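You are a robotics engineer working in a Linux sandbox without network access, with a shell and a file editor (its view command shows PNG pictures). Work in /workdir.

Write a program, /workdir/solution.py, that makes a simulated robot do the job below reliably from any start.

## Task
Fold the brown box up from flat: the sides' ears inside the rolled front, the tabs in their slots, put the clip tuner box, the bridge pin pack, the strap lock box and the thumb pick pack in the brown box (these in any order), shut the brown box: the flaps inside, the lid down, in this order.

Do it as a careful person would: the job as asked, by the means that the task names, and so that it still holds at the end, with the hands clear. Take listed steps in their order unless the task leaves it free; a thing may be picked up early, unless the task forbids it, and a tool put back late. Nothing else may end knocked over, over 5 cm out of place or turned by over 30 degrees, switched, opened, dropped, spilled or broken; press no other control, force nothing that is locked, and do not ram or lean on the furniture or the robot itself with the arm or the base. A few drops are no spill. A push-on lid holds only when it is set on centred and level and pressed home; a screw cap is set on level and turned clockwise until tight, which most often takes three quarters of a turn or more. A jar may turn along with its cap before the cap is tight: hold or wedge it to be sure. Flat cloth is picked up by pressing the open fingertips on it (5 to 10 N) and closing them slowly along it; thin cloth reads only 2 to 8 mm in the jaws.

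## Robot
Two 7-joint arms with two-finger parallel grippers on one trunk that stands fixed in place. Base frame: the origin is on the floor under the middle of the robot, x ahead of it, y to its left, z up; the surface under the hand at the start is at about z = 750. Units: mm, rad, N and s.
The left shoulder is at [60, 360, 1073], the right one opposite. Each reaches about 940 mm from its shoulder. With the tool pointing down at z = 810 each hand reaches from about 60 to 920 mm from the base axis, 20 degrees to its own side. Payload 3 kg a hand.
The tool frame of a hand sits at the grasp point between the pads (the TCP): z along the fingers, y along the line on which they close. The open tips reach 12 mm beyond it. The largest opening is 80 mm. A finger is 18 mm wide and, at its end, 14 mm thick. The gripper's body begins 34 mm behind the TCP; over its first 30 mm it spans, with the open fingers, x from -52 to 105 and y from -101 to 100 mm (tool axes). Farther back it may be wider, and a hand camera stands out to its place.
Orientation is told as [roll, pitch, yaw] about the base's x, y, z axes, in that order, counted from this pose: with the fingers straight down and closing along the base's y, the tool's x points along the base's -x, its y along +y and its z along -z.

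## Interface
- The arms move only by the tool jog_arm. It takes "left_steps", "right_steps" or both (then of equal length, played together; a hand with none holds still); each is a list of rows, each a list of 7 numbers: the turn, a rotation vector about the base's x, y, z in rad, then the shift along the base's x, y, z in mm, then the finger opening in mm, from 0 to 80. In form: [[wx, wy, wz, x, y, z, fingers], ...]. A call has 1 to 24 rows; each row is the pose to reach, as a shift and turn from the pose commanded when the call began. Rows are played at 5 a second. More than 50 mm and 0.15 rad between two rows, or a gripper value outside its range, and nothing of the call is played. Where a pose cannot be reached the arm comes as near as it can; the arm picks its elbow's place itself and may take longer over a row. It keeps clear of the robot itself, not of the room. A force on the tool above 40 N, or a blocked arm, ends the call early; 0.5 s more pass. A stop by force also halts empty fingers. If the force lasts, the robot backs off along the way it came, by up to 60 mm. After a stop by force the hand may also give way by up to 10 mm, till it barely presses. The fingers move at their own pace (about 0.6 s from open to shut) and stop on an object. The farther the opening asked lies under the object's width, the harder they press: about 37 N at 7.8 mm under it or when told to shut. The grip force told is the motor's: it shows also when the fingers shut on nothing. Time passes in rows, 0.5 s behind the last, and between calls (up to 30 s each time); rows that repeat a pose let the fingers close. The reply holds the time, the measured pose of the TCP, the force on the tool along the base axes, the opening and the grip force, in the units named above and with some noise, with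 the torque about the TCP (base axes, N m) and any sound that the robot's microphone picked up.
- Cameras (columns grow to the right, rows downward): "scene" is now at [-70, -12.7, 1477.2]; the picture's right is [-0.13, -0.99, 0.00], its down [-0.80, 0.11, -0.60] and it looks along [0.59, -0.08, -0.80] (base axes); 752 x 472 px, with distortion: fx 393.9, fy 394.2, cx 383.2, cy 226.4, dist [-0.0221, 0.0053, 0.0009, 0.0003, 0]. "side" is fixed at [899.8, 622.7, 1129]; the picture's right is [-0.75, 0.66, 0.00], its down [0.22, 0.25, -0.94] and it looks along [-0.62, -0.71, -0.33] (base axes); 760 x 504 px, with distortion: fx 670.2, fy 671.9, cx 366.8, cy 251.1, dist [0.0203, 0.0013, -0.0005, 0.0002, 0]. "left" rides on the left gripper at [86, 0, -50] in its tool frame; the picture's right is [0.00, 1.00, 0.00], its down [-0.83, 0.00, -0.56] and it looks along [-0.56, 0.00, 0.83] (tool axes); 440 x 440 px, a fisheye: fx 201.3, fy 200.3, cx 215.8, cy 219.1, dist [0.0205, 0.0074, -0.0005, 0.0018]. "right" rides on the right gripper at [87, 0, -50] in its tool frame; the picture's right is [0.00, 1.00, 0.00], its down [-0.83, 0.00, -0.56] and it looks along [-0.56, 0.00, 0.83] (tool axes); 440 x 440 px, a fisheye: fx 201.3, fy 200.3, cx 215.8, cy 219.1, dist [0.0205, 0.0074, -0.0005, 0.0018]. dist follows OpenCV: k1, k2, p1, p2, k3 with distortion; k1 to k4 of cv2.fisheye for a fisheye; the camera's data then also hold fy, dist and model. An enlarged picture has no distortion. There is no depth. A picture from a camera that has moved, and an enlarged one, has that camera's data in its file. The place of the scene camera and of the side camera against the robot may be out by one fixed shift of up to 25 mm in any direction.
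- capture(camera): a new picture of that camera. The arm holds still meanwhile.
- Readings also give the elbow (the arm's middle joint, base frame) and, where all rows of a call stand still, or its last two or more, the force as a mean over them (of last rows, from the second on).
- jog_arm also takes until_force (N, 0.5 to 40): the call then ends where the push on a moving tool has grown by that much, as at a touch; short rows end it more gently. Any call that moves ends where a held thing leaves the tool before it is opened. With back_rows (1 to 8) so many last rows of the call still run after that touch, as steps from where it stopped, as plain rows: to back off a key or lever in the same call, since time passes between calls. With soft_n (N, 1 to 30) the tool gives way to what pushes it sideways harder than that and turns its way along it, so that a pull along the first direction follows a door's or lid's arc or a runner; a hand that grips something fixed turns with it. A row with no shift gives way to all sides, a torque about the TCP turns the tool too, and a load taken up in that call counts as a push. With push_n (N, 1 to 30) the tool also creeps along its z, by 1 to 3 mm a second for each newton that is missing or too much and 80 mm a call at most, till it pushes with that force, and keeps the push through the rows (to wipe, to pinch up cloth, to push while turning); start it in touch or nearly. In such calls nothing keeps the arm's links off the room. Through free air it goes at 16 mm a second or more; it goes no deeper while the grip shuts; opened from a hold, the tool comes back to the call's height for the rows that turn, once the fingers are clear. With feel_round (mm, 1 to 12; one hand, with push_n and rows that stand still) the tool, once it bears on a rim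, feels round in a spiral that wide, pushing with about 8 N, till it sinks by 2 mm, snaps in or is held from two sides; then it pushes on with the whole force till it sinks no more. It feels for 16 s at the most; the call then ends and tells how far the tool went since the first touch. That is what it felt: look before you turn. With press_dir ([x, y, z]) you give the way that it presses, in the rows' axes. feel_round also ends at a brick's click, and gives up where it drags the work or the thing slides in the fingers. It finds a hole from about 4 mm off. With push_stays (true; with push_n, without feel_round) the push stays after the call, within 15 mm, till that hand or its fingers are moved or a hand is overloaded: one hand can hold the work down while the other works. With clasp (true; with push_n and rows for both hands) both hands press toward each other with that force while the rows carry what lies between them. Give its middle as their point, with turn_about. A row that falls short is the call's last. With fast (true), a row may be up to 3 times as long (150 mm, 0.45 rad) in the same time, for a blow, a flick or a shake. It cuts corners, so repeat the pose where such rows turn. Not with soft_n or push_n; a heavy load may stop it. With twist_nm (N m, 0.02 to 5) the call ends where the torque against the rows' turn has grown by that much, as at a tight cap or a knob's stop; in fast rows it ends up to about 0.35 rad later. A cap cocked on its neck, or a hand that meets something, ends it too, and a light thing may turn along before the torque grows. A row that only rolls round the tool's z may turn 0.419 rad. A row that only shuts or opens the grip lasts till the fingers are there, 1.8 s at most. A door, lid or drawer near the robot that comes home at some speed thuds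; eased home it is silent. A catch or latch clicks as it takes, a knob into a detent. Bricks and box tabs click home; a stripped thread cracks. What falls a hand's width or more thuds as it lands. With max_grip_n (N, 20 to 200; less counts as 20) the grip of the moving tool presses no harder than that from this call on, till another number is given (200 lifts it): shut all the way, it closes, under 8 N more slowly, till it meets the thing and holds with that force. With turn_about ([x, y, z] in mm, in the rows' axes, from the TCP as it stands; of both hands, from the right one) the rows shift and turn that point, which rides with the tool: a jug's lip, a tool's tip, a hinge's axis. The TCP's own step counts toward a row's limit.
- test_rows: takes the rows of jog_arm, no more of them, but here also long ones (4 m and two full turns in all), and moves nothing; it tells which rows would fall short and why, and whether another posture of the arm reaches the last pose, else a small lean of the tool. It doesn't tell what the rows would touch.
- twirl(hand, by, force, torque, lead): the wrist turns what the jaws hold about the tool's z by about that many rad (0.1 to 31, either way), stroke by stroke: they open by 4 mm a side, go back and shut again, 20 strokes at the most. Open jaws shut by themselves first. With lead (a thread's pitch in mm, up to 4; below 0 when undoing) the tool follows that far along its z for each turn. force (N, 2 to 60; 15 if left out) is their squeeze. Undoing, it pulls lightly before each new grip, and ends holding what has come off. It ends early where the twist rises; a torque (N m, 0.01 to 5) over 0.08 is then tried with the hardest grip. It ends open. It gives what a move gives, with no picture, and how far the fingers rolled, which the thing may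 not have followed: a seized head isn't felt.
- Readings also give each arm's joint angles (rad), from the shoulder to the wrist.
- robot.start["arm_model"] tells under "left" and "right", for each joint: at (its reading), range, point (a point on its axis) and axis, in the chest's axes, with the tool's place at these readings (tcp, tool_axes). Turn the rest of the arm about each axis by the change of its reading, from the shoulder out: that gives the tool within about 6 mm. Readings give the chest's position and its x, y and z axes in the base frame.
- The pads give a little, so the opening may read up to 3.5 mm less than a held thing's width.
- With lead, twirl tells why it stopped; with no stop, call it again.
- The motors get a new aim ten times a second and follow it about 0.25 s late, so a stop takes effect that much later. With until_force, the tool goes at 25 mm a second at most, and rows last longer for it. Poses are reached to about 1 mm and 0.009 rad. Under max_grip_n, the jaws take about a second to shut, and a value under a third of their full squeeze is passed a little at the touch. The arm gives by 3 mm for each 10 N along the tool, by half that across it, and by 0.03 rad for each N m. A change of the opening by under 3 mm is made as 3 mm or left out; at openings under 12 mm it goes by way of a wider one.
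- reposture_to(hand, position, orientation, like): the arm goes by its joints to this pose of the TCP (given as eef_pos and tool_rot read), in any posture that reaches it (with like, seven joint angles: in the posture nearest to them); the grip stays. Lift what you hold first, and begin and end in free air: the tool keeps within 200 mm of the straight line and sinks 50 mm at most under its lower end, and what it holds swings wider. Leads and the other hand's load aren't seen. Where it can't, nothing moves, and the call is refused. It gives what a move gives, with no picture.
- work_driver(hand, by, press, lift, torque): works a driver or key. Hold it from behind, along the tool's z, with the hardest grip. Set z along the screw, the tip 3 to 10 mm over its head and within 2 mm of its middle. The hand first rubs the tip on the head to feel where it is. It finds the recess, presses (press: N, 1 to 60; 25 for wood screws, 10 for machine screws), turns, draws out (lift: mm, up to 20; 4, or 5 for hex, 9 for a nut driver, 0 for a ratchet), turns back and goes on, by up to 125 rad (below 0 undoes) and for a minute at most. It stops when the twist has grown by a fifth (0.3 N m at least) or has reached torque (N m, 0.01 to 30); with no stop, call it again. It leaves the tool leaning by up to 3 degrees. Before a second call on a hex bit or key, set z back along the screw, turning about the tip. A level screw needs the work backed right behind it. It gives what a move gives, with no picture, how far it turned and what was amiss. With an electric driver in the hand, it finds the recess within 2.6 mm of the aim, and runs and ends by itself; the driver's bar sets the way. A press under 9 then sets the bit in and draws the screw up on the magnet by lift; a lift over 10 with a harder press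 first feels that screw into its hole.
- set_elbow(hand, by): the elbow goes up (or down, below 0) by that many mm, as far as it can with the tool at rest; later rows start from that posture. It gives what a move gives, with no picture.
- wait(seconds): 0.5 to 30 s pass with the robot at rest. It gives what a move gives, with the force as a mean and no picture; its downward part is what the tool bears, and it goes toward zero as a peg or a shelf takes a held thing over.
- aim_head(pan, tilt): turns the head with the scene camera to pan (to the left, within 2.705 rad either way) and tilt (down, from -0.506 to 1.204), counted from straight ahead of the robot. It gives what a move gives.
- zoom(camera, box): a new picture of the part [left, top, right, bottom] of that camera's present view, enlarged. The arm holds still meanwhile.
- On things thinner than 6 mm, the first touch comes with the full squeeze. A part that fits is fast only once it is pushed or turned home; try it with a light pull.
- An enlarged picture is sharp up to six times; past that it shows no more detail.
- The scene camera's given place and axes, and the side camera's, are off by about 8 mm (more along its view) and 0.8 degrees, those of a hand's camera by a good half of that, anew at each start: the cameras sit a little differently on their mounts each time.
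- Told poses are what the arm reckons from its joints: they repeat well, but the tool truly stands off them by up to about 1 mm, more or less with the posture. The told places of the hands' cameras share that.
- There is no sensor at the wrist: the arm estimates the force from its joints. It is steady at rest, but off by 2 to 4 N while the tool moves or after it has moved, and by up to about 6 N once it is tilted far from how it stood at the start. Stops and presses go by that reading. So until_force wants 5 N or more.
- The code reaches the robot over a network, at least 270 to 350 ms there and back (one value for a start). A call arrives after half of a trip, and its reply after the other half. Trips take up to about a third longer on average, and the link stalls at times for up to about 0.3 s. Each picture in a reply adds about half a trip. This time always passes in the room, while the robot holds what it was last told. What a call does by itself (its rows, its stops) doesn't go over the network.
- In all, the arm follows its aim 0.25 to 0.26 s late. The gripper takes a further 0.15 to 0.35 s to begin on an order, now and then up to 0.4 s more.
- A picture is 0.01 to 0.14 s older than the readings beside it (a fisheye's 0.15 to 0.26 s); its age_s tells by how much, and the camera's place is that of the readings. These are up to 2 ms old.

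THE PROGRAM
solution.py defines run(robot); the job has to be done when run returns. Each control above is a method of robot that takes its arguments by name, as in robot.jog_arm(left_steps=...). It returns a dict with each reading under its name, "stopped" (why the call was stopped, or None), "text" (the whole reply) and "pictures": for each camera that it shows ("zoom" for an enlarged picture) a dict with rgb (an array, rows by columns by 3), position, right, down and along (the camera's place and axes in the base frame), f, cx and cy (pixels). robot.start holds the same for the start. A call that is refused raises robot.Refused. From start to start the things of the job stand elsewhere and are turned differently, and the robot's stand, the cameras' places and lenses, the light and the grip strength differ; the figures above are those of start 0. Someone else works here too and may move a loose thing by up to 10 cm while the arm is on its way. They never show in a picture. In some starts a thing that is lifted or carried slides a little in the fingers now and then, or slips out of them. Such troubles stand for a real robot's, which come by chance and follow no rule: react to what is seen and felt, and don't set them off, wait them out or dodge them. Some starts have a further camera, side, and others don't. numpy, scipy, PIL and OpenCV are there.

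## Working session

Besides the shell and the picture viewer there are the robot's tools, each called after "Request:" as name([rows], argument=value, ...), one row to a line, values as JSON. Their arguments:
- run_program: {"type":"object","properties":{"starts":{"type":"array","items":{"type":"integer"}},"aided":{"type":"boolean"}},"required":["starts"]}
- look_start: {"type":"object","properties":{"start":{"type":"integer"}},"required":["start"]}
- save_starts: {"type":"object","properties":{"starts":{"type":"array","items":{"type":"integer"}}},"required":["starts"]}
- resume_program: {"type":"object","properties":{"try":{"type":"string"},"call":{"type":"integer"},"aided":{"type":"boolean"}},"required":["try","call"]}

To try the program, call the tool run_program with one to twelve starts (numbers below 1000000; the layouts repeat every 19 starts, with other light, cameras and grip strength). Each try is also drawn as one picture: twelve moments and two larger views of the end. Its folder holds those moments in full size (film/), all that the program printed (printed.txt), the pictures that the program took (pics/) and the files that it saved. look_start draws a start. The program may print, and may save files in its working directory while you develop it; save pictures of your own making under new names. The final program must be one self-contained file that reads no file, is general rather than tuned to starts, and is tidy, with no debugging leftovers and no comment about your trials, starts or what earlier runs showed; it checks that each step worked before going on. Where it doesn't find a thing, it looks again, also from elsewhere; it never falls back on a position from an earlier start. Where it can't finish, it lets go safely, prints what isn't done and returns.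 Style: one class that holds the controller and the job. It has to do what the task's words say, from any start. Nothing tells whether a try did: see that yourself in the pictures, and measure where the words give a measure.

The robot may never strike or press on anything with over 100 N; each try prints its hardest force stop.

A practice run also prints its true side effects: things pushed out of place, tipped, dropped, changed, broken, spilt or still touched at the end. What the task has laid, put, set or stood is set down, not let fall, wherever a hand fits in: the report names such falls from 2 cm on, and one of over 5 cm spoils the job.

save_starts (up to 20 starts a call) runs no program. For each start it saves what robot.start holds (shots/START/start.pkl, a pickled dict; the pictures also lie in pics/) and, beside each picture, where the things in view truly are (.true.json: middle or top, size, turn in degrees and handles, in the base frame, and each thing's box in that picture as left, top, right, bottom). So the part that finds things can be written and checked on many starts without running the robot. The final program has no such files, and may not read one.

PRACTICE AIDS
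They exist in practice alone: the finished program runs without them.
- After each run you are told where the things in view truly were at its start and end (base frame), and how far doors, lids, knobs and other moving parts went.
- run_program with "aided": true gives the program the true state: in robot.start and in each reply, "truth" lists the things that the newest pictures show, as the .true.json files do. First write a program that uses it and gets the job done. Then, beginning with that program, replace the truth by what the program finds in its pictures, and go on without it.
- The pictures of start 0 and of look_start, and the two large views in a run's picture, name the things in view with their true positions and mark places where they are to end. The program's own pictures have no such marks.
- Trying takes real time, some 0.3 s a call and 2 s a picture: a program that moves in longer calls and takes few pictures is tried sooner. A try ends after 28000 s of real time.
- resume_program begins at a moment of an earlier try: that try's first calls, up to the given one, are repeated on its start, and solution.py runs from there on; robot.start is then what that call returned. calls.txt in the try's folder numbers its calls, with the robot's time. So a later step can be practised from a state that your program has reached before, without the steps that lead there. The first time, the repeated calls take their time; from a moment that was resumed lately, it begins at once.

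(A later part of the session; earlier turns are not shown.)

Request:
run_program(starts=[78,63,64,67,69,88,91,71,66,81], aided=true)

```text
start 78: the program ran to its end; ended at 251 s after 126 calls; force stops 0; side effects: none; picture: runs/102_start78/film.png
truly, at the start (base frame, mm): brown box middle [486.0, -74.0, 751.0], turned -16.0 degrees; clip tuner box middle [390.0, -339.0, 759.0], turned -106.0 degrees; brown box inside top [486.0, -72.0, 753.0], turned -16.0 degrees; bridge pin pack middle [518.0, 342.0, 758.0], turned -59.0 degrees; strap lock box middle [580.0, -267.0, 759.0], turned -88.0 degrees; thumb pick pack middle [374.0, 268.0, 758.0], turned -127.0 degrees; brown box left lid wing middle [470.0, 172.0, 751.0], turned to 0.0 degrees (shut 90.0, open 0.0); brown box lid middle [550.0, 146.0, 751.0], turned to -0.0 degrees (shut 90.0, open 0.0); brown box lid flap middle [580.0, 248.0, 751.0], turned to 0.0 degrees (shut 90.0, open 0.0); brown box left back ear middle [428.0, 64.0, 751.0], turned to 0.0 degrees (shut 90.0, open 0.0); brown box back wall middle [519.0, 39.0, 751.0], turned to -0.0 degrees (shut 90.0, open 0.0); brown box right lid wing middle [632.0, 125.0, 751.0], turned to 0.0 degrees (shut 90.0, open 0.0); cross screwdriver middle [645.0, 270.0, 765.0], turned -97.0 degrees; brown box right front ear middle [543.0, -213.0, 751.0], turned to -0.0 degrees (shut 90.0, open 0.0); brown box right back ear middle [609.0, 12.0, 751.0], turned to 0.0 degrees (shut 90.0, open 0.0); microfibre cloth middle [737.0, -252.0, 753.0], its own corners [[602.0, -140.0, 753.0], [623.0, -378.0, 754.0], [864.0, -359.0, 753.0], [843.0, -121.0, 753.0]], 100% lying open
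truly, at the end (base frame, mm): brown box middle [407.0, -104.0, 752.0], turned 0.0 degrees; clip tuner box middle [403.0, -351.0, 759.0], turned 180.0 degrees; brown box inside top [407.0, -102.0, 753.0], turned 0.0 degrees; bridge pin pack middle [518.0, 342.0, 758.0], turned -59.0 degrees; strap lock box middle [584.0, -321.0, 759.0], turned -90.0 degrees; thumb pick pack middle [427.0, 309.0, 758.0], turned -90.0 degrees; brown box inner wall middle [406.0, -277.0, 752.0], turned to 0.0 degrees (shut 90.0, open 0.0); brown box wall top middle [406.0, -249.0, 751.0], turned to 0.0 degrees (shut 90.0, open 0.0); brown box lid flap middle [409.0, 231.0, 752.0], turned to -0.0 degrees (shut 90.0, open 0.0); brown box front wall middle [406.0, -221.0, 752.0], turned to -0.0 degrees (shut 90.0, open 0.0); brown box right front ear middle [500.0, -222.0, 752.0], turned to 0.0 degrees (shut 90.0, open 0.0); brown box left front ear middle [312.0, -221.0, 752.0], turned to 0.0 degrees (shut 90.0, open 0.0); brown box right lid wing middle [492.0, 127.0, 752.0], turned to -0.0 degrees (shut 90.0, open 0.0); brown box lid middle [408.0, 124.0, 752.0], turned to -0.0 degrees (shut 90.0, open 0.0); cross screwdriver middle [639.0, 271.0, 765.0], turned -97.0 degrees; brown box right side middle [501.0, -104.0, 752.0], turned to 0.0 degrees (shut 90.0, open 0.0)
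truly, parts that move: brown box left lid wing turns from 90 (shut) to 0 (open) degrees: 0 at the start, 0 to 0 on the way, 0 at the end; brown box lid turns from 90 (shut) to 0 (open) degrees: -0 at the start, -0 to -0 on the way, -0 at the end; brown box lid flap turns from 90 (shut) to 0 (open) degrees: 0 at the start, 0 to 0 on the way, -0 at the end; brown box left back ear turns from 90 (shut) to 0 (open) degrees: 0 at the start, 0 to 0 on the way, 0 at the end; brown box back wall turns from 90 (shut) to 0 (open) degrees: -0 at the start, -0 to -0 on the way, -0 at the end; brown box right lid wing turns from 90 (shut) to 0 (open) degrees: 0 at the start, 0 to 0 on the way, -0 at the end; brown box right front ear turns from 90 (shut) to 0 (open) degrees: -0 at the start, -0 to -0 on the way, 0 at the end; brown box right back ear turns from 90 (shut) to 0 (open) degrees: 0 at the start, 0 to 0 on the way, 0 at the end
Trouble while trying to clear the way: the strap lock box slipped out
Trouble while trying to clear the way: a finger came down on something
Trouble while trying to bring the blank to the bench's edge: the left hand came down on something

start 63: the program ran to its end; ended at 96 s after 40 calls; force stops 0; side effects: none; picture: runs/102_start63/film.png
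truly, at the start (base frame, mm): brown box middle [448.0, -22.0, 751.0], turned 26.0 degrees; clip tuner box middle [370.0, -266.0, 759.0], turned -83.0 degrees; brown box inside top [447.0, -20.0, 753.0], turned 26.0 degrees; bridge pin pack middle [451.0, 413.0, 758.0], turned -79.0 degrees; strap lock box middle [536.0, -333.0, 759.0], turned -94.0 degrees; thumb pick pack middle [565.0, 379.0, 758.0], turned 85.0 degrees; brown box inner wall middle [523.0, -178.0, 751.0], turned to 0.0 degrees (shut 90.0, open 0.0); brown box wall top middle [511.0, -153.0, 751.0], turned to -0.0 degrees (shut 90.0, open 0.0); brown box front wall middle [499.0, -127.0, 751.0], turned to -0.0 degrees (shut 90.0, open 0.0); brown box left front ear middle [414.0, -168.0, 751.0], turned to -0.0 degrees (shut 90.0, open 0.0); brown box right front ear middle [584.0, -87.0, 751.0], turned to -0.0 degrees (shut 90.0, open 0.0); brown box left side middle [363.0, -63.0, 751.0], turned to -0.0 degrees (shut 90.0, open 0.0); brown box right lid wing middle [423.0, 223.0, 751.0], turned to 0.0 degrees (shut 90.0, open 0.0); cross screwdriver middle [645.0, 270.0, 765.0], turned -97.0 degrees; brown box right side middle [533.0, 19.0, 751.0], turned to -0.0 degrees (shut 90.0, open 0.0); marker pen middle [635.0, -10.0, 759.0], turned -99.0 degrees
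truly, at the end (base frame, mm): brown box middle [406.0, -31.0, 752.0], turned 0.0 degrees; clip tuner box middle [395.0, -283.0, 759.0], turned 180.0 degrees; brown box inside top [406.0, -29.0, 753.0], turned 0.0 degrees; bridge pin pack middle [451.0, 413.0, 758.0], turned -79.0 degrees; strap lock box middle [536.0, -333.0, 759.0], turned -94.0 degrees; thumb pick pack middle [565.0, 379.0, 758.0], turned 85.0 degrees; brown box inner wall middle [407.0, -204.0, 752.0], turned to -0.0 degrees (shut 90.0, open 0.0); brown box wall top middle [406.0, -176.0, 752.0], turned to -0.0 degrees (shut 90.0, open 0.0); brown box lid flap middle [404.0, 304.0, 752.0], turned to 0.0 degrees (shut 90.0, open 0.0); brown box front wall middle [406.0, -148.0, 752.0], turned to 0.0 degrees (shut 90.0, open 0.0); brown box right front ear middle [500.0, -148.0, 752.0], turned to 0.1 degrees (shut 90.0, open 0.0); brown box left front ear middle [312.0, -149.0, 752.0], turned to 0.1 degrees (shut 90.0, open 0.0); brown box right lid wing middle [488.0, 201.0, 752.0], turned to 0.0 degrees (shut 90.0, open 0.0); brown box lid middle [404.0, 197.0, 752.0], turned to 0.1 degrees (shut 90.0, open 0.0); brown box right side middle [500.0, -31.0, 752.0], turned to -0.0 degrees (shut 90.0, open 0.0); brown box left lid wing middle [320.0, 200.0, 752.0], turned to 0.0 degrees (shut 90.0, open 0.0)
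truly, parts that move: brown box inner wall turns from 90 (shut) to 0 (open) degrees: 0 at the start, 0 to 0 on the way, -0 at the end; brown box wall top turns from 90 (shut) to 0 (open) degrees: -0 at the start, -0 to -0 on the way, -0 at the end; brown box front wall turns from 90 (shut) to 0 (open) degrees: -0 at the start, -0 to -0 on the way, 0 at the end; brown box left front ear turns from 90 (shut) to 0 (open) degrees: -0 at the start, -0 to 0.1 on the way, 0.1 at the end; brown box right front ear turns from 90 (shut) to 0 (open) degrees: -0 at the start, -0 to 0.1 on the way, 0.1 at the end; brown box left side turns from 90 (shut) to 0 (open) degrees: -0 at the start, -0.1 to -0 on the way, -0.1 at the end; brown box right lid wing turns from 90 (shut) to 0 (open) degrees: 0 at the start, 0 to 0 on the way, 0 at the end; brown box right side turns from 90 (shut) to 0 (open) degrees: -0 at the start, -0 to -0 on the way, -0 at the end

start 64: the program ran to its end; ended at 131 s after 52 calls; force stops 0; side effects: none; picture: runs/102_start64/film.png
truly, at the start (base frame, mm): brown box middle [380.0, -32.0, 751.0], turned 13.0 degrees; clip tuner box middle [329.0, -283.0, 759.0], turned -60.0 degrees; brown box inside top [380.0, -30.0, 753.0], turned 13.0 degrees; bridge pin pack middle [331.0, 388.0, 758.0], turned 23.0 degrees; strap lock box middle [520.0, -325.0, 759.0], turned -98.0 degrees; thumb pick pack middle [502.0, 308.0, 758.0], turned -118.0 degrees; cross screwdriver middle [595.0, 270.0, 765.0], turned -97.0 degrees; largest hex key middle [677.0, 280.0, 765.0], turned to -0.0 degrees (shut 0.0, open 180.0); second hex key middle [683.0, 286.0, 765.0], turned to -0.0 degrees (shut 0.0, open 180.0); brown box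 right lid wing middle [410.0, 213.0, 751.0], turned to 0.0 degrees (shut 90.0, open 0.0); third hex key middle [687.0, 291.0, 765.0], turned to -0.0 degrees (shut 0.0, open 180.0); folding hex key set middle [685.0, 280.0, 761.0], turned -78.0 degrees; smallest hex key middle [691.0, 297.0, 765.0], turned to -0.0 degrees (shut 0.0, open 180.0); brown box right back ear middle [446.0, 103.0, 751.0], turned to 0.0 degrees (shut 90.0, open 0.0); felt polishing block middle [680.0, 120.0, 763.0], turned -18.0 degrees; rusty stripped screw middle [609.0, 419.0, 753.0], turned 39.0 degrees
truly, at the end (base frame, mm): brown box middle [357.0, -35.0, 752.0], turned 1.0 degrees; clip tuner box middle [396.0, -300.0, 759.0], turned -80.0 degrees; brown box inside top [357.0, -33.0, 753.0], turned 1.0 degrees; bridge pin pack middle [331.0, 388.0, 758.0], turned 23.0 degrees; strap lock box middle [520.0, -325.0, 759.0], turned -98.0 degrees; thumb pick pack middle [534.0, 349.0, 758.0], turned -91.0 degrees; brown box inner wall middle [358.0, -208.0, 752.0], turned to 0.1 degrees (shut 90.0, open 0.0); brown box wall top middle [358.0, -180.0, 752.0], turned to -0.0 degrees (shut 90.0, open 0.0); brown box lid flap middle [353.0, 300.0, 752.0], turned to 0.0 degrees (shut 90.0, open 0.0); brown box front wall middle [358.0, -151.0, 752.0], turned to -0.0 degrees (shut 90.0, open 0.0); brown box right front ear middle [452.0, -151.0, 752.0], turned to 0.0 degrees (shut 90.0, open 0.0); brown box left front ear middle [264.0, -153.0, 752.0], turned to 0.0 degrees (shut 90.0, open 0.0); brown box right lid wing middle [438.0, 198.0, 752.0], turned to 0.0 degrees (shut 90.0, open 0.0); brown box lid middle [354.0, 194.0, 752.0], turned to 0.0 degrees (shut 90.0, open 0.0); brown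 box right side middle [451.0, -34.0, 752.0], turned to 0.0 degrees (shut 90.0, open 0.0); cross screwdriver middle [595.0, 270.0, 765.0], turned -97.0 degrees
truly, parts that move: largest hex key turns from 0 (shut) to 180 (open) degrees: -0 at the start, -0 to -0 on the way, -0 at the end; second hex key turns from 0 (shut) to 180 (open) degrees: -0 at the start, -0 to -0 on the way, -0 at the end; brown box right lid wing turns from 90 (shut) to 0 (open) degrees: 0 at the start, 0 to 0 on the way, 0 at the end; third hex key turns from 0 (shut) to 180 (open) degrees: -0 at the start, -0 to -0 on the way, -0 at the end; smallest hex key turns from 0 (shut) to 180 (open) degrees: -0 at the start, -0 to -0 on the way, -0 at the end; brown box right back ear turns from 90 (shut) to 0 (open) degrees: 0 at the start, 0 to 0 on the way, 0 at the end; brown box wall top turns from 90 (shut) to 0 (open) degrees: -0 at the start, -0 to -0 on the way, -0 at the end; brown box inner wall turns from 90 (shut) to 0 (open) degrees: 0 at the start, 0 to 0.1 on the way, 0.1 at the end

start 67: the program ran to its end; ended at 146 s after 61 calls; force stops 0; side effects: none; picture: runs/102_start67/film.png
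truly, at the start (base frame, mm): brown box middle [371.0, -71.0, 751.0], turned 18.0 degrees; clip tuner box middle [270.0, -312.0, 759.0], turned -87.0 degrees; brown box inside top [370.0, -70.0, 753.0], turned 18.0 degrees; bridge pin pack middle [370.0, 397.0, 758.0], turned -150.0 degrees; strap lock box middle [412.0, -322.0, 759.0], turned -11.0 degrees; thumb pick pack middle [420.0, 295.0, 758.0], turned -64.0 degrees; brown box right front ear middle [497.0, -154.0, 751.0], turned to -0.0 degrees (shut 90.0, open 0.0); brown box inner wall middle [424.0, -236.0, 751.0], turned to 0.0 degrees (shut 90.0, open 0.0); brown box wall top middle [416.0, -209.0, 751.0], turned to -0.0 degrees (shut 90.0, open 0.0); microfibre cloth middle [637.0, -252.0, 753.0], its own corners [[502.0, -140.0, 753.0], [523.0, -378.0, 754.0], [764.0, -359.0, 753.0], [743.0, -121.0, 753.0]], 100% lying open; brown box front wall middle [407.0, -182.0, 751.0], turned to -0.0 degrees (shut 90.0, open 0.0); brown box right side middle [461.0, -42.0, 751.0], turned to -0.0 degrees (shut 90.0, open 0.0); marker pen middle [535.0, -10.0, 759.0], turned -99.0 degrees; cross screwdriver middle [545.0, 270.0, 765.0], turned -97.0 degrees; felt polishing block middle [630.0, 120.0, 763.0], turned -18.0 degrees; largest hex key middle [627.0, 280.0, 765.0], turned to -0.0 degrees (shut 0.0, open 180.0)
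truly, at the end (base frame, mm): brown box middle [312.0, -43.0, 752.0], turned 1.0 degrees; clip tuner box middle [270.0, -312.0, 759.0], turned -87.0 degrees; brown box inside top [311.0, -41.0, 753.0], turned 1.0 degrees; bridge pin pack middle [370.0, 397.0, 758.0], turned -150.0 degrees; strap lock box middle [412.0, -330.0, 759.0], turned 0.0 degrees; thumb pick pack middle [435.0, 370.0, 758.0], turned -90.0 degrees; brown box inner wall middle [315.0, -216.0, 752.0], turned to -0.0 degrees (shut 90.0, open 0.0); brown box wall top middle [314.0, -188.0, 752.0], turned to -0.0 degrees (shut 90.0, open 0.0); brown box right front ear middle [408.0, -158.0, 752.0], turned to 0.0 degrees (shut 90.0, open 0.0); brown box front wall middle [314.0, -160.0, 752.0], turned to 0.0 degrees (shut 90.0, open 0.0); brown box lid flap middle [305.0, 292.0, 752.0], turned to 0.0 degrees (shut 90.0, open 0.0); cross screwdriver middle [545.0, 270.0, 765.0], turned -97.0 degrees; brown box right lid wing middle [391.0, 190.0, 752.0], turned to -0.0 degrees (shut 90.0, open 0.0); brown box left front ear middle [220.0, -162.0, 752.0], turned to 0.0 degrees (shut 90.0, open 0.0); brown box lid middle [307.0, 185.0, 752.0], turned to 0.0 degrees (shut 90.0, open 0.0); brown box right side middle [406.0, -41.0, 752.0], turned to -0.0 degrees (shut 90.0, open 0.0)
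truly, parts that move: brown box right front ear turns from 90 (shut) to 0 (open) degrees: -0 at the start, -0 to -0 on the way, 0 at the end; brown box inner wall turns from 90 (shut) to 0 (open) degrees: 0 at the start, 0 to 0 on the way, -0 at the end; brown box wall top turns from 90 (shut) to 0 (open) degrees: -0 at the start, -0 to -0 on the way, -0 at the end; brown box front wall turns from 90 (shut) to 0 (open) degrees: -0 at the start, -0 to -0 on the way, 0 at the end; brown box right side turns from 90 (shut) to 0 (open) degrees: -0 at the start, -0 to -0 on the way, -0 at the end; largest hex key turns from 0 (shut) to 180 (open) degrees: -0 at the start, -0 to -0 on the way, -0 at the end; brown box right lid wing turns from 90 (shut) to 0 (open) degrees: 0 at the start, 0 to 0 on the way, -0 at the end; brown box left front ear turns from 90 (shut) to 0 (open) degrees: -0 at the start, -0 to -0 on the way, 0 at the end

start 69: the program ran to its end; ended at 123 s after 53 calls; force stops 0; side effects: none; picture: runs/102_start69/film.png
truly, at the start (base frame, mm): brown box middle [420.0, -62.0, 751.0], turned 22.0 degrees; clip tuner box middle [366.0, -329.0, 759.0], turned -98.0 degrees; brown box inside top [419.0, -61.0, 753.0], turned 22.0 degrees; bridge pin pack middle [402.0, 389.0, 758.0], turned -78.0 degrees; strap lock box middle [443.0, -328.0, 759.0], turned -145.0 degrees; thumb pick pack middle [488.0, 381.0, 758.0], turned 160.0 degrees; microfibre cloth middle [687.0, -252.0, 753.0], its own corners [[552.0, -140.0, 753.0], [573.0, -378.0, 754.0], [814.0, -359.0, 753.0], [793.0, -121.0, 753.0]], 100% lying open; brown box inner wall middle [485.0, -223.0, 751.0], turned to 0.0 degrees (shut 90.0, open 0.0);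 largest hex key middle [677.0, 280.0, 765.0], turned to -0.0 degrees (shut 0.0, open 180.0); second hex key middle [683.0, 286.0, 765.0], turned to -0.0 degrees (shut 0.0, open 180.0); third hex key middle [687.0, 291.0, 765.0], turned to -0.0 degrees (shut 0.0, open 180.0); smallest hex key middle [691.0, 297.0, 765.0], turned to -0.0 degrees (shut 0.0, open 180.0); brown box right front ear middle [551.0, -136.0, 751.0], turned to -0.0 degrees (shut 90.0, open 0.0); brown box wall top middle [474.0, -197.0, 751.0], turned to -0.0 degrees (shut 90.0, open 0.0); folding hex key set middle [685.0, 280.0, 761.0], turned -78.0 degrees; cross screwdriver middle [595.0, 270.0, 765.0], turned -97.0 degrees
truly, at the end (base frame, mm): brown box middle [356.0, -75.0, 752.0], turned 0.0 degrees; clip tuner box middle [505.0, -332.0, 759.0], turned -84.0 degrees; brown box inside top [356.0, -74.0, 753.0], turned 0.0 degrees; bridge pin pack middle [402.0, 389.0, 758.0], turned -78.0 degrees; strap lock box middle [441.0, -331.0, 759.0], turned 179.0 degrees; thumb pick pack middle [488.0, 381.0, 758.0], turned 160.0 degrees; brown box inner wall middle [357.0, -248.0, 752.0], turned to 0.0 degrees (shut 90.0, open 0.0); brown box wall top middle [357.0, -220.0, 752.0], turned to 0.0 degrees (shut 90.0, open 0.0); brown box lid flap middle [354.0, 260.0, 752.0], turned to 0.0 degrees (shut 90.0, open 0.0); brown box front wall middle [357.0, -192.0, 752.0], turned to 0.0 degrees (shut 90.0, open 0.0); brown box right front ear middle [451.0, -192.0, 752.0], turned to 0.1 degrees (shut 90.0, open 0.0); brown box left front ear middle [263.0, -193.0, 752.0], turned to 0.0 degrees (shut 90.0, open 0.0); brown box right lid wing middle [439.0, 157.0, 752.0], turned to 0.0 degrees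 (shut 90.0, open 0.0); brown box lid middle [355.0, 153.0, 752.0], turned to -0.1 degrees (shut 90.0, open 0.0); cross screwdriver middle [595.0, 270.0, 765.0], turned -97.0 degrees; brown box right side middle [451.0, -75.0, 752.0], turned to -0.1 degrees (shut 90.0, open 0.0)
truly, parts that move: brown box inner wall turns from 90 (shut) to 0 (open) degrees: 0 at the start, 0 to 0 on the way, 0 at the end; largest hex key turns from 0 (shut) to 180 (open) degrees: -0 at the start, -0 to -0 on the way, -0 at the end; second hex key turns from 0 (shut) to 180 (open) degrees: -0 at the start, -0 to -0 on the way, -0 at the end; third hex key turns from 0 (shut) to 180 (open) degrees: -0 at the start, -0 to -0 on the way, -0 at the end; smallest hex key turns from 0 (shut) to 180 (open) degrees: -0 at the start, -0 to -0 on the way, -0 at the end; brown box right front ear turns from 90 (shut) to 0 (open) degrees: -0 at the start, -0 to 0.1 on the way, 0.1 at the end; brown box wall top turns from 90 (shut) to 0 (open) degrees: -0 at the start, -0 to -0 on the way, 0 at the end; brown box right lid wing turns from 90 (shut) to 0 (open) degrees: 0 at the start, 0 to 0 on the way, 0 at the end

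start 88: the program ran to its end; ended at 154 s after 66 calls; force stops 0; side effects: none; picture: runs/102_start88/film.png
truly, at the start (base frame, mm): brown box middle [420.0, -62.0, 751.0], turned 22.0 degrees; clip tuner box middle [366.0, -329.0, 759.0], turned -98.0 degrees; brown box inside top [419.0, -61.0, 753.0], turned 22.0 degrees; bridge pin pack middle [402.0, 389.0, 758.0], turned -78.0 degrees; strap lock box middle [443.0, -328.0, 759.0], turned -145.0 degrees; thumb pick pack middle [488.0, 382.0, 758.0], turned 160.0 degrees; microfibre cloth middle [687.0, -252.0, 753.0], its own corners [[552.0, -140.0, 753.0], [573.0, -378.0, 754.0], [814.0, -359.0, 753.0], [793.0, -121.0, 753.0]], 100% lying open; brown box inner wall middle [485.0, -223.0, 751.0], turned to 0.0 degrees (shut 90.0, open 0.0); brown box wall top middle [474.0, -197.0, 751.0], turned to -0.0 degrees (shut 90.0, open 0.0); cross screwdriver middle [595.0, 270.0, 765.0], turned -97.0 degrees; brown box right front ear middle [551.0, -136.0, 751.0], turned to -0.0 degrees (shut 90.0, open 0.0); brown box front wall middle [464.0, -170.0, 751.0], turned to -0.0 degrees (shut 90.0, open 0.0); brown box right lid wing middle [411.0, 184.0, 751.0], turned to 0.0 degrees (shut 90.0, open 0.0); largest hex key middle [676.0, 281.0, 765.0], turned to -0.0 degrees (shut 0.0, open 180.0); second hex key middle [682.0, 286.0, 765.0], turned to -0.0 degrees (shut 0.0, open 180.0); third hex key middle [687.0, 292.0, 765.0], turned to -0.0 degrees (shut 0.0, open 180.0)
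truly, at the end (base frame, mm): brown box middle [357.0, -76.0, 752.0], turned 1.0 degrees; clip tuner box middle [507.0, -331.0, 759.0], turned -86.0 degrees; brown box inside top [357.0, -74.0, 753.0], turned 1.0 degrees; bridge pin pack middle [402.0, 389.0, 758.0], turned -78.0 degrees; strap lock box middle [444.0, -332.0, 759.0], turned 180.0 degrees; thumb pick pack middle [488.0, 382.0, 758.0], turned 160.0 degrees; brown box inner wall middle [359.0, -249.0, 752.0], turned to -0.0 degrees (shut 90.0, open 0.0); brown box wall top middle [359.0, -221.0, 752.0], turned to -0.0 degrees (shut 90.0, open 0.0); brown box lid flap middle [354.0, 259.0, 752.0], turned to 0.0 degrees (shut 90.0, open 0.0); brown box front wall middle [358.0, -192.0, 752.0], turned to 0.0 degrees (shut 90.0, open 0.0); brown box right front ear middle [452.0, -192.0, 752.0], turned to 0.1 degrees (shut 90.0, open 0.0); brown box left front ear middle [264.0, -194.0, 752.0], turned to 0.0 degrees (shut 90.0, open 0.0); brown box right lid wing middle [439.0, 157.0, 752.0], turned to -0.0 degrees (shut 90.0, open 0.0); brown box lid middle [355.0, 153.0, 752.0], turned to -0.1 degrees (shut 90.0, open 0.0); cross screwdriver middle [595.0, 270.0, 765.0], turned -97.0 degrees; brown box right side middle [451.0, -75.0, 752.0], turned to -0.1 degrees (shut 90.0, open 0.0)
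truly, parts that move: brown box inner wall turns from 90 (shut) to 0 (open) degrees: 0 at the start, 0 to 0 on the way, -0 at the end; brown box wall top turns from 90 (shut) to 0 (open) degrees: -0 at the start, -0 to -0 on the way, -0 at the end; brown box right front ear turns from 90 (shut) to 0 (open) degrees: -0 at the start, -0 to 0.1 on the way, 0.1 at the end; brown box front wall turns from 90 (shut) to 0 (open) degrees: -0 at the start, -0 to -0 on the way, 0 at the end; brown box right lid wing turns from 90 (shut) to 0 (open) degrees: 0 at the start, 0 to 0 on the way, -0 at the end; largest hex key turns from 0 (shut) to 180 (open) degrees: -0 at the start, -0 to -0 on the way, -0 at the end; second hex key turns from 0 (shut) to 180 (open) degrees: -0 at the start, -0 to -0 on the way, -0 at the end; third hex key turns from 0 (shut) to 180 (open) degrees: -0 at the start, -0 to -0 on the way, -0 at the end
Trouble while trying to clear the way: the clip tuner box is not between the fingers

start 91: the program ran to its end; ended at 145 s after 58 calls; force stops 1, the hardest at 40 N; side effects: none; picture: runs/102_start91/film.png
truly, at the start (base frame, mm): brown box middle [527.0, -47.0, 751.0], turned 13.0 degrees; clip tuner box middle [432.0, -263.0, 759.0], turned -83.0 degrees; brown box inside top [527.0, -46.0, 753.0], turned 13.0 degrees; bridge pin pack middle [434.0, 388.0, 758.0], turned 17.0 degrees; strap lock box middle [591.0, -343.0, 759.0], turned -127.0 degrees; thumb pick pack middle [574.0, 342.0, 758.0], turned -75.0 degrees; brown box inner wall middle [566.0, -216.0, 751.0], turned to 0.0 degrees (shut 90.0, open 0.0); brown box wall top middle [560.0, -189.0, 751.0], turned to -0.0 degrees (shut 90.0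, open 0.0); brown box lid flap middle [453.0, 279.0, 751.0], turned to 0.0 degrees (shut 90.0, open 0.0); brown box front wall middle [554.0, -161.0, 751.0], turned to -0.0 degrees (shut 90.0, open 0.0); brown box lid middle [477.0, 175.0, 751.0], turned to 0.0 degrees (shut 90.0, open 0.0); brown box right lid wing middle [558.0, 197.0, 751.0], turned to 0.0 degrees (shut 90.0, open 0.0); brown box right front ear middle [645.0, -141.0, 751.0], turned to -0.0 degrees (shut 90.0, open 0.0); microfibre cloth middle [787.0, -252.0, 753.0], its own corners [[652.0, -140.0, 753.0], [673.0, -378.0, 754.0], [914.0, -359.0, 753.0], [893.0, -121.0, 753.0]], 100% lying open; brown box left front ear middle [462.0, -183.0, 751.0], turned to -0.0 degrees (shut 90.0, open 0.0); brown box left lid wing middle [394.0, 160.0, 751.0], turned to 0.0 degrees (shut 90.0, open 0.0)
truly, at the end (base frame, mm): brown box middle [457.0, -53.0, 752.0], turned 0.0 degrees; clip tuner box middle [433.0, -306.0, 759.0], turned 179.0 degrees; brown box inside top [457.0, -52.0, 753.0], turned 0.0 degrees; bridge pin pack middle [434.0, 388.0, 758.0], turned 17.0 degrees; strap lock box middle [591.0, -343.0, 759.0], turned -127.0 degrees; thumb pick pack middle [574.0, 342.0, 758.0], turned -75.0 degrees; brown box inner wall middle [458.0, -226.0, 752.0], turned to -0.0 degrees (shut 90.0, open 0.0); brown box wall top middle [458.0, -198.0, 752.0], turned to -0.0 degrees (shut 90.0, open 0.0); brown box lid flap middle [456.0, 282.0, 752.0], turned to 0.0 degrees (shut 90.0, open 0.0); brown box front wall middle [458.0, -170.0, 752.0], turned to 0.0 degrees (shut 90.0, open 0.0); brown box right front ear middle [552.0, -170.0, 752.0], turned to 0.1 degrees (shut 90.0, open 0.0); brown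 box left front ear middle [364.0, -171.0, 752.0], turned to 0.0 degrees (shut 90.0, open 0.0); brown box right lid wing middle [540.0, 179.0, 752.0], turned to -0.0 degrees (shut 90.0, open 0.0); brown box lid middle [456.0, 175.0, 752.0], turned to 0.0 degrees (shut 90.0, open 0.0); cross screwdriver middle [695.0, 270.0, 765.0], turned -97.0 degrees; brown box right side middle [551.0, -53.0, 752.0], turned to -0.1 degrees (shut 90.0, open 0.0)
truly, parts that move: brown box inner wall turns from 90 (shut) to 0 (open) degrees: 0 at the start, 0 to 0 on the way, -0 at the end; brown box wall top turns from 90 (shut) to 0 (open) degrees: -0 at the start, -0 to -0 on the way, -0 at the end; brown box lid flap turns from 90 (shut) to 0 (open) degrees: 0 at the start, 0 to 0 on the way, 0 at the end; brown box front wall turns from 90 (shut) to 0 (open) degrees: -0 at the start, -0 to -0 on the way, 0 at the end; brown box lid turns from 90 (shut) to 0 (open) degrees: 0 at the start, 0 to 0 on the way, 0 at the end; brown box right lid wing turns from 90 (shut) to 0 (open) degrees: 0 at the start, 0 to 0 on the way, -0 at the end; brown box right front ear turns from 90 (shut) to 0 (open) degrees: -0 at the start, -0 to 0.1 on the way, 0.1 at the end; brown box left front ear turns from 90 (shut) to 0 (open) degrees: -0 at the start, -0 to -0 on the way, 0 at the end
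Trouble while trying to bring the blank to the bench's edge: stopped in row 7 (left hand): the force on the tool passed its limit at 40 N (the readings are from after the stop); the commanded pose is now the measured one

start 71: the program ran to its end; ended at 148 s after 64 calls; force stops 0; side effects: none; picture: runs/102_start71/film.png
truly, at the start (base frame, mm): brown box middle [407.0, -157.0, 751.0], turned 22.0 degrees; clip tuner box middle [381.0, -415.0, 759.0], turned -102.0 degrees; brown box inside top [407.0, -155.0, 753.0], turned 22.0 degrees; bridge pin pack middle [408.0, 244.0, 758.0], turned -83.0 degrees; strap lock box middle [508.0, -412.0, 759.0], turned -11.0 degrees; thumb pick pack middle [488.0, 210.0, 758.0], turned -82.0 degrees; brown box right back ear middle [451.0, -14.0, 751.0], turned to 0.0 degrees (shut 90.0, open 0.0); brown box right lid wing middle [398.0, 90.0, 751.0], turned to 0.0 degrees (shut 90.0, open 0.0); brown box inner wall middle [473.0, -317.0, 751.0], turned to 0.0 degrees (shut 90.0, open 0.0); cross screwdriver middle [595.0, 170.0, 765.0], turned -97.0 degrees; brown box back wall middle [363.0, -49.0, 751.0], turned to -0.0 degrees (shut 90.0, open 0.0); brown box lid middle [321.0, 55.0, 751.0], turned to -0.0 degrees (shut 90.0, open 0.0); brown box wall top middle [462.0, -291.0, 751.0], turned to -0.0 degrees (shut 90.0, open 0.0); brown box right side middle [495.0, -121.0, 751.0], turned to -0.0 degrees (shut 90.0, open 0.0); marker pen middle [585.0, -110.0, 759.0], turned -99.0 degrees; felt polishing block middle [680.0, 20.0, 763.0], turned -18.0 degrees
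truly, at the end (base frame, mm): brown box middle [355.0, -80.0, 752.0], turned 1.0 degrees; clip tuner box middle [381.0, -415.0, 759.0], turned -102.0 degrees; brown box inside top [355.0, -79.0, 753.0], turned 1.0 degrees; bridge pin pack middle [425.0, 326.0, 758.0], turned -180.0 degrees; strap lock box middle [508.0, -412.0, 759.0], turned -11.0 degrees; thumb pick pack middle [534.0, 305.0, 758.0], turned -90.0 degrees; brown box inner wall middle [358.0, -254.0, 752.0], turned to 0.1 degrees (shut 90.0, open 0.0); brown box wall top middle [357.0, -226.0, 752.0], turned to 0.0 degrees (shut 90.0, open 0.0); brown box lid flap middle [351.0, 255.0, 752.0], turned to 0.0 degrees (shut 90.0, open 0.0); brown box front wall middle [357.0, -197.0, 752.0], turned to -0.1 degrees (shut 90.0, open 0.0); brown box right front ear middle [451.0, -197.0, 752.0], turned to 0.0 degrees (shut 90.0, open 0.0); brown box left front ear middle [263.0, -199.0, 752.0], turned to 0.0 degrees (shut 90.0, open 0.0); brown box right lid wing middle [437.0, 152.0, 752.0], turned to 0.0 degrees (shut 90.0, open 0.0); brown box lid middle [353.0, 148.0, 752.0], turned to 0.1 degrees (shut 90.0, open 0.0); brown box right side middle [450.0, -79.0, 752.0], turned to 0.0 degrees (shut 90.0, open 0.0); brown box left lid wing middle [268.0, 150.0, 752.0], turned to -0.0 degrees (shut 90.0, open 0.0)
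truly, parts that move: brown box right back ear turns from 90 (shut) to 0 (open) degrees: 0 at the start, 0 to 0 on the way, 0 at the end; brown box right lid wing turns from 90 (shut) to 0 (open) degrees: 0 at the start, 0 to 0 on the way, 0 at the end; brown box inner wall turns from 90 (shut) to 0 (open) degrees: 0 at the start, 0 to 0.1 on the way, 0.1 at the end; brown box back wall turns from 90 (shut) to 0 (open) degrees: -0 at the start, -0.1 to -0 on the way, -0.1 at the end; brown box lid turns from 90 (shut) to 0 (open) degrees: -0 at the start, -0 to 0.1 on the way, 0.1 at the end; brown box wall top turns from 90 (shut) to 0 (open) degrees: -0 at the start, -0 to -0 on the way, 0 at the end; brown box right side turns from 90 (shut) to 0 (open) degrees: -0 at the start, -0 to -0 on the way, 0 at the end; brown box left front ear turns from 90 (shut) to 0 (open) degrees: -0 at the start, -0 to -0 on the way, 0 at the end

start 66: the program ran to its end; ended at 61 s after 28 calls; force stops 0; side effects: none; picture: runs/102_start66/film.png
truly, at the start (base frame, mm): brown box middle [602.0, -53.0, 751.0], turned -11.0 degrees; clip tuner box middle [561.0, -379.0, 759.0], turned -51.0 degrees; brown box inside top [602.0, -51.0, 753.0], turned -11.0 degrees; bridge pin pack middle [575.0, 362.0, 758.0], turned -77.0 degrees; strap lock box middle [705.0, -387.0, 759.0], turned 65.0 degrees; thumb pick pack middle [694.0, 354.0, 758.0], turned -164.0 degrees; brown box left lid wing middle [562.0, 190.0, 751.0], turned to 0.0 degrees (shut 90.0, open 0.0); brown box lid middle [644.0, 171.0, 751.0], turned to 0.0 degrees (shut 90.0, open 0.0); brown box lid flap middle [664.0, 276.0, 751.0], turned to 0.0 degrees (shut 90.0, open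 0.0); brown box left back ear middle [531.0, 79.0, 751.0], turned to 0.0 degrees (shut 90.0, open 0.0); brown box back wall middle [624.0, 62.0, 751.0], turned to -0.0 degrees (shut 90.0, open 0.0); brown box right lid wing middle [728.0, 159.0, 751.0], turned to 0.0 degrees (shut 90.0, open 0.0); brown box inner wall middle [570.0, -223.0, 751.0], turned to 0.0 degrees (shut 90.0, open 0.0); brown box wall top middle [575.0, -196.0, 751.0], turned to -0.0 degrees (shut 90.0, open 0.0); brown box right back ear middle [716.0, 44.0, 751.0], turned to 0.0 degrees (shut 90.0, open 0.0); brown box front wall middle [580.0, -168.0, 751.0], turned to -0.0 degrees (shut 90.0, open 0.0)
truly, at the end (base frame, mm): brown box middle [559.0, -53.0, 752.0], turned 0.0 degrees; clip tuner box middle [561.0, -379.0, 759.0], turned -51.0 degrees; brown box inside top [559.0, -51.0, 753.0], turned 0.0 degrees; bridge pin pack middle [575.0, 362.0, 758.0], turned -77.0 degrees; strap lock box middle [705.0, -387.0, 759.0], turned 65.0 degrees; thumb pick pack middle [694.0, 354.0, 758.0], turned -164.0 degrees; brown box inner wall middle [558.0, -226.0, 752.0], turned to 0.0 degrees (shut 90.0, open 0.0); brown box wall top middle [558.0, -198.0, 751.0], turned to 0.0 degrees (shut 90.0, open 0.0); brown box lid flap middle [560.0, 282.0, 752.0], turned to 0.0 degrees (shut 90.0, open 0.0); brown box front wall middle [558.0, -170.0, 752.0], turned to -0.0 degrees (shut 90.0, open 0.0); brown box right front ear middle [652.0, -171.0, 752.0], turned to 0.0 degrees (shut 90.0, open 0.0); brown box left front ear middle [464.0, -170.0, 752.0], turned to 0.0 degrees (shut 90.0, open 0.0); brown box right lid wing middle [643.0, 178.0, 752.0], turned to 0.0 degrees (shut 90.0, open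 0.0); brown box lid middle [559.0, 175.0, 751.0], turned to 0.0 degrees (shut 90.0, open 0.0); brown box right side middle [653.0, -53.0, 752.0], turned to 0.0 degrees (shut 90.0, open 0.0); brown box left lid wing middle [475.0, 179.0, 752.0], turned to 0.0 degrees (shut 90.0, open 0.0)
truly, parts that move: brown box left lid wing turns from 90 (shut) to 0 (open) degrees: 0 at the start, 0 to 0 on the way, 0 at the end; brown box lid turns from 90 (shut) to 0 (open) degrees: 0 at the start, 0 to 0 on the way, 0 at the end; brown box lid flap turns from 90 (shut) to 0 (open) degrees: 0 at the start, 0 to 0 on the way, 0 at the end; brown box left back ear turns from 90 (shut) to 0 (open) degrees: 0 at the start, 0 to 0 on the way, 0 at the end; brown box back wall turns from 90 (shut) to 0 (open) degrees: -0 at the start, -0 to -0 on the way, -0 at the end; brown box right lid wing turns from 90 (shut) to 0 (open) degrees: 0 at the start, 0 to 0 on the way, 0 at the end; brown box inner wall turns from 90 (shut) to 0 (open) degrees: 0 at the start, 0 to 0 on the way, 0 at the end; brown box wall top turns from 90 (shut) to 0 (open) degrees: -0 at the start, -0 to -0 on the way, 0 at the end

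start 81: the program ran to its end; ended at 149 s after 68 calls; force stops 0; side effects: none; picture: runs/102_start81/film.png
truly, at the start (base frame, mm): brown box middle [330.0, 4.0, 751.0], turned -17.0 degrees; clip tuner box middle [317.0, -297.0, 759.0], turned -78.0 degrees; brown box inside top [330.0, 6.0, 753.0], turned -17.0 degrees; bridge pin pack middle [290.0, 462.0, 758.0], turned -162.0 degrees; strap lock box middle [409.0, -273.0, 759.0], turned -159.0 degrees; thumb pick pack middle [458.0, 434.0, 758.0], turned -90.0 degrees; cross screwdriver middle [545.0, 320.0, 765.0], turned -97.0 degrees; largest hex key middle [627.0, 330.0, 765.0], turned to -0.0 degrees (shut 0.0, open 180.0); second hex key middle [633.0, 336.0, 765.0], turned to -0.0 degrees (shut 0.0, open 180.0); third hex key middle [638.0, 342.0, 765.0], turned to -0.0 degrees (shut 0.0, open 180.0); smallest hex key middle [641.0, 347.0, 765.0], turned to -0.0 degrees (shut 0.0, open 180.0); folding hex key set middle [635.0, 330.0, 761.0], turned -78.0 degrees; rusty stripped screw middle [598.0, 452.0, 753.0], turned -49.0 degrees; rusty stripped screw middle [559.0, 469.0, 753.0], turned 39.0 degrees; brown box lid flap middle [425.0, 325.0, 751.0], turned to 0.0 degrees (shut 90.0, open 0.0); brown box right lid wing middle [476.0, 202.0, 751.0], turned to 0.0 degrees (shut 90.0, open 0.0)
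truly, at the end (base frame, mm): brown box middle [311.0, -40.0, 752.0], turned 0.0 degrees; clip tuner box middle [485.0, -295.0, 759.0], turned -83.0 degrees; brown box inside top [311.0, -38.0, 753.0], turned 0.0 degrees; bridge pin pack middle [290.0, 462.0, 758.0], turned -162.0 degrees; strap lock box middle [412.0, -295.0, 759.0], turned 180.0 degrees; thumb pick pack middle [458.0, 434.0, 758.0], turned -90.0 degrees; brown box inner wall middle [309.0, -213.0, 752.0], turned to 0.0 degrees (shut 90.0, open 0.0); brown box right front ear middle [404.0, -158.0, 752.0], turned to 0.0 degrees (shut 90.0, open 0.0); brown box wall top middle [309.0, -185.0, 752.0], turned to 0.0 degrees (shut 90.0, open 0.0); brown box front wall middle [310.0, -157.0, 752.0], turned to 0.0 degrees (shut 90.0, open 0.0); brown box lid flap middle [313.0, 295.0, 752.0], turned to -0.0 degrees (shut 90.0, open 0.0); cross screwdriver middle [545.0, 320.0, 765.0], turned -97.0 degrees; brown box right lid wing middle [397.0, 191.0, 752.0], turned to -0.0 degrees (shut 90.0, open 0.0); brown box left front ear middle [216.0, -157.0, 752.0], turned to 0.1 degrees (shut 90.0, open 0.0); brown box lid middle [312.0, 188.0, 752.0], turned to -0.0 degrees (shut 90.0, open 0.0); brown box right side middle [405.0, -41.0, 752.0], turned to 0.0 degrees (shut 90.0, open 0.0)
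truly, parts that move: largest hex key turns from 0 (shut) to 180 (open) degrees: -0 at the start, -0 to -0 on the way, -0 at the end; second hex key turns from 0 (shut) to 180 (open) degrees: -0 at the start, -0 to -0 on the way, -0 at the end; third hex key turns from 0 (shut) to 180 (open) degrees: -0 at the start, -0 to -0 on the way, -0 at the end; smallest hex key turns from 0 (shut) to 180 (open) degrees: -0 at the start, -0 to -0 on the way, -0 at the end; brown box lid flap turns from 90 (shut) to 0 (open) degrees: 0 at the start, -0.1 to 0 on the way, -0 at the end; brown box right lid wing turns from 90 (shut) to 0 (open) degrees: 0 at the start, 0 to 0 on the way, -0 at the end; brown box right front ear turns from 90 (shut) to 0 (open) degrees: -0 at the start, -0 to -0 on the way, 0 at the end; brown box front wall turns from 90 (shut) to 0 (open) degrees: -0 at the start, -0 to -0 on the way, 0 at the end
Trouble while trying to clear the way: the clip tuner box has moved
```

```bash
cd /workdir/fin; python3 show.py - -p 'trouble' | grep -v -E 'spot|park|moved\(-?0,-?0,|edge |MARK|shot|END' | cut -c1-200
```

```text
== 102_start63
 18.1 at(132,-22,25.5) err(-0.6,0.3,-0.5) q0.91 F2,2 
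  contacts (-131.8, 120) (133.3, -70)
  skim 0.5 0.7
== 102_start64
 22.2 at(114,-31,12.8) err(0.8,0.6,-0.3) q0.95 F3,3 
  contacts (-131.8, 120) (80.8, -162)
  skim 0.2 0.8
 127.7 at(91,-34,0.5) moved(1,-0,0.5) err(0.8,0.7,-0.6) q0.96 F5,12  r-0.1/12N #51 bring the blank to the
== 102_start66
 19.7 at(136,-52,-10.5) err(0.0,1.0,0.4) q0.98 F2,3 
  contacts (71.3, 336) (80.8, -162)
  skim 1.6 0.5
 56.9 at(93,-52,-0.1) moved(3,-4,-0.1) err(-0.1,1.1,-0.3) q0.95 F7,8  l+1.5/6N r-0.1/8N #27 bring the blank to the
== 102_start67
 18.9 at(155,-71,17.8) err(-1.1,0.8,-0.3) q0.99 F3,3 
 59.6 at(154,-70,17.8) moved(-0,1,0.0) err(-1.5,1.5,-0.3) q1.00 F4,5 
  skim 1.3
 106.7 at(143,-34,17.6) moved(0,-1,-0.1) err(-1.4,1.7,-0.4) q0.99 F3,15  r-0.2/15N
  contacts (-131.8, 120) (133.3, -30)
  skim 1.1 0.8
 142.4 at(96,-42,1.1) moved(0,-1,1.1) err(-1.0,1.2,0.0) q0.99 F4,10  r-0.5/9N #60 bring the blank to the
== 102_start69
 20.1 at(154,-61,22.0) err(-0.1,0.8,-0.3) q0.97 F3,3 
  contacts (-120.7, 192) (133.3, 10)
  skim 1.0 0.5
 119.4 at(92,-74,0.5) moved(2,-1,0.5) err(1.1,0.9,0.2) q0.97 F2,9  r-0.3/8N #52 bring the blank to the
== 102_start71
 18.9 at(141,-156,21.8) err(0.1,1.3,-0.2) q0.97 F2,4 
  skim 1.2
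 111.1 at(109,-73,21.3) moved(2,-2,-0.5) err(-0.6,1.2,-0.6) q0.96 F2,13  r-0.1/12N
  contacts (-131.8, 120) (80.8, -162)
  skim 0.8 0.7
 144.6 at(90,-79,0.6) moved(-0,-3,0.6) err(0.1,0.6,-0.3) q0.94 F4,12  r-0.3/11N #63 bring the blank to the
== 102_start78
 20.4 at(171,-72,-16.0) err(0.5,2.3,-0.4) q0.98 F3,2 
  ! 78.4 pick:1397 stopped in row 2 (right hand): the held thing left the tool; the commanded pose is now the
     l[-65 386 192] w79.9 F[ 0 -1  2] q[-1.5  0.9  1.6  2.4 -1.   1.1 -0.8] r[ 143 -158   80] w31.7 F[-1  0 -1] q[-1.9 -0.8  2.1  2.2  1.   0.8 -2.1]
  TROUBLE the strap lock box slipped out
     l[-65 387 192] w79.9 F[0 0 2] q[-1.5  0.9  1.6  2.4 -1.   1.1 -0.8] r[ 165 -213   80] w0.0 F[-1  0 -2] q[-2.  -0.8  2.1  2.2  1.   0.8 -2.2]
  TROUBLE a finger came down on something
     l[-202  294   29] w64.0 F[1 0 1] q[-1.2  0.7  1.1  2.7 -1.3  0.6  0.5] r[  40 -280  192] w79.9 F[ 0  0 -2] q[-1.1 -0.6  1.2  2.7  0.8  0.9 -1.8]
  skim 0.6
 191.7 at(160,-110,-15.9) moved(1,2,0.2) err(0.4,1.4,-0.3) q1.00 F12,4  l-0.3/12N
  contacts (71.3, 336) (80.8, -162)
  TROUBLE the left hand came down on something
     l[ 83 336  20] w0.0 F[ 6  4 26] q[-0.6  1.1  1.   1.8 -1.2  0.9 -0.9] r[  89 -162   12] w0.0 F[-4  1 12] q[-1.9 -0.8  2.2  2.4  1.3  0.7 -2. ]
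  contacts (120.7, 280) (80.8, -162)
  skim 1.2 1.1
 247.9 at(92,-102,-0.2) moved(2,-3,-0.2) err(1.1,1.9,-0.6) q0.96 F10,11  l-0.6/10N r-0.3/10N #125 bring the blank to the
== 102_start81
 20.6 at(115,4,-16.2) err(0.9,0.7,0.5) q0.98 F3,4 
  TROUBLE the clip tuner box has moved
     l[-46 394 192] w80.0 F[1 1 1] q[-2.1  1.1  1.9  2.8 -1.1  1.3 -0.9] r[  71 -291   79] w80.0 F[0 1 1] q[-1.1 -0.8  1.6  2.8  1.   1.1 -0.7]
  skim 0.8
 122.4 at(102,-43,-16.4) moved(1,1,0.0) err(1.4,0.9,0.4) q0.98 F13,3  l-0.2/12N
  contacts (120.7, 280) (-133.3, 10)
  skim 0.4 0.5
 145.5 at(96,-40,-0.4) moved(1,2,-0.4) err(1.3,0.3,-0.6) q0.93 F10,5  l-0.3/10N #67 bring the blank to the
== 102_start88
 18.8 at(154,-62,21.8) err(-0.4,0.0,-0.2) q0.98 F3,2 
  TROUBLE the clip tuner box is not between the fingers
     l[176 347 192] w80.0 F[0 0 0] q[-1.7  1.   1.8  2.6 -1.1  1.2 -0.7] r[-148 -227   19] w0.0 F[0 0 0] q[-1.4 -0.9  2.   2.8  1.6  0.9 -0.8]
  contacts (-120.7, 192) (133.3, 10)
  skim 1.0 0.6
 150.0 at(92,-75,0.5) moved(2,-1,0.5) err(0.8,0.5,-0.5) q0.95 F3,7  r+0.3/7N #65 bring the blank to the
== 102_start91
 18.8 at(162,-46,13.0) err(1.1,0.3,-0.3) q0.97 F3,3 
  contacts (-120.7, 192) (133.3, 10)
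  ! 81.6 skim:1094 stopped in row 7 (left hand): the force on the tool passed its limit at 40 N (the readings
     l[-129  190   14] w8.7 F[-1  1  0] q[-0.4  0.7  1.   2.5 -1.2  0.8  0.2] r[141  11  12] w0.0 F[ 1 -3  0] q[ 2.9 -1.4 -1.9  1.4 -1.4  1.2 -0.7]
  TROUBLE stopped in row 7 (left hand): the force on the tool passed its limit at 40 N (th
     l[-129  190   14] w8.7 F[-1  1  0] q[-0.4  0.7  1.   2.5 -1.2  0.8  0.2] r[141  11  12] w0.0 F[ 1 -3  0] q[ 2.9 -1.4 -1.9  1.4 -1.4  1.2 -0.7]
 99.8 at(165,-47,12.1) moved(3,-1,-0.9) err(0.4,0.9,-0.2) q0.98 F3,4 
  contacts (-120.7, 235) (133.3, 10)
  skim 0.7 0.7
 141.3 at(92,-53,0.4) moved(2,2,0.4) err(1.4,0.4,0.2) q0.97 F14,9  r-0.7/7N #57 bring the blank to the
```

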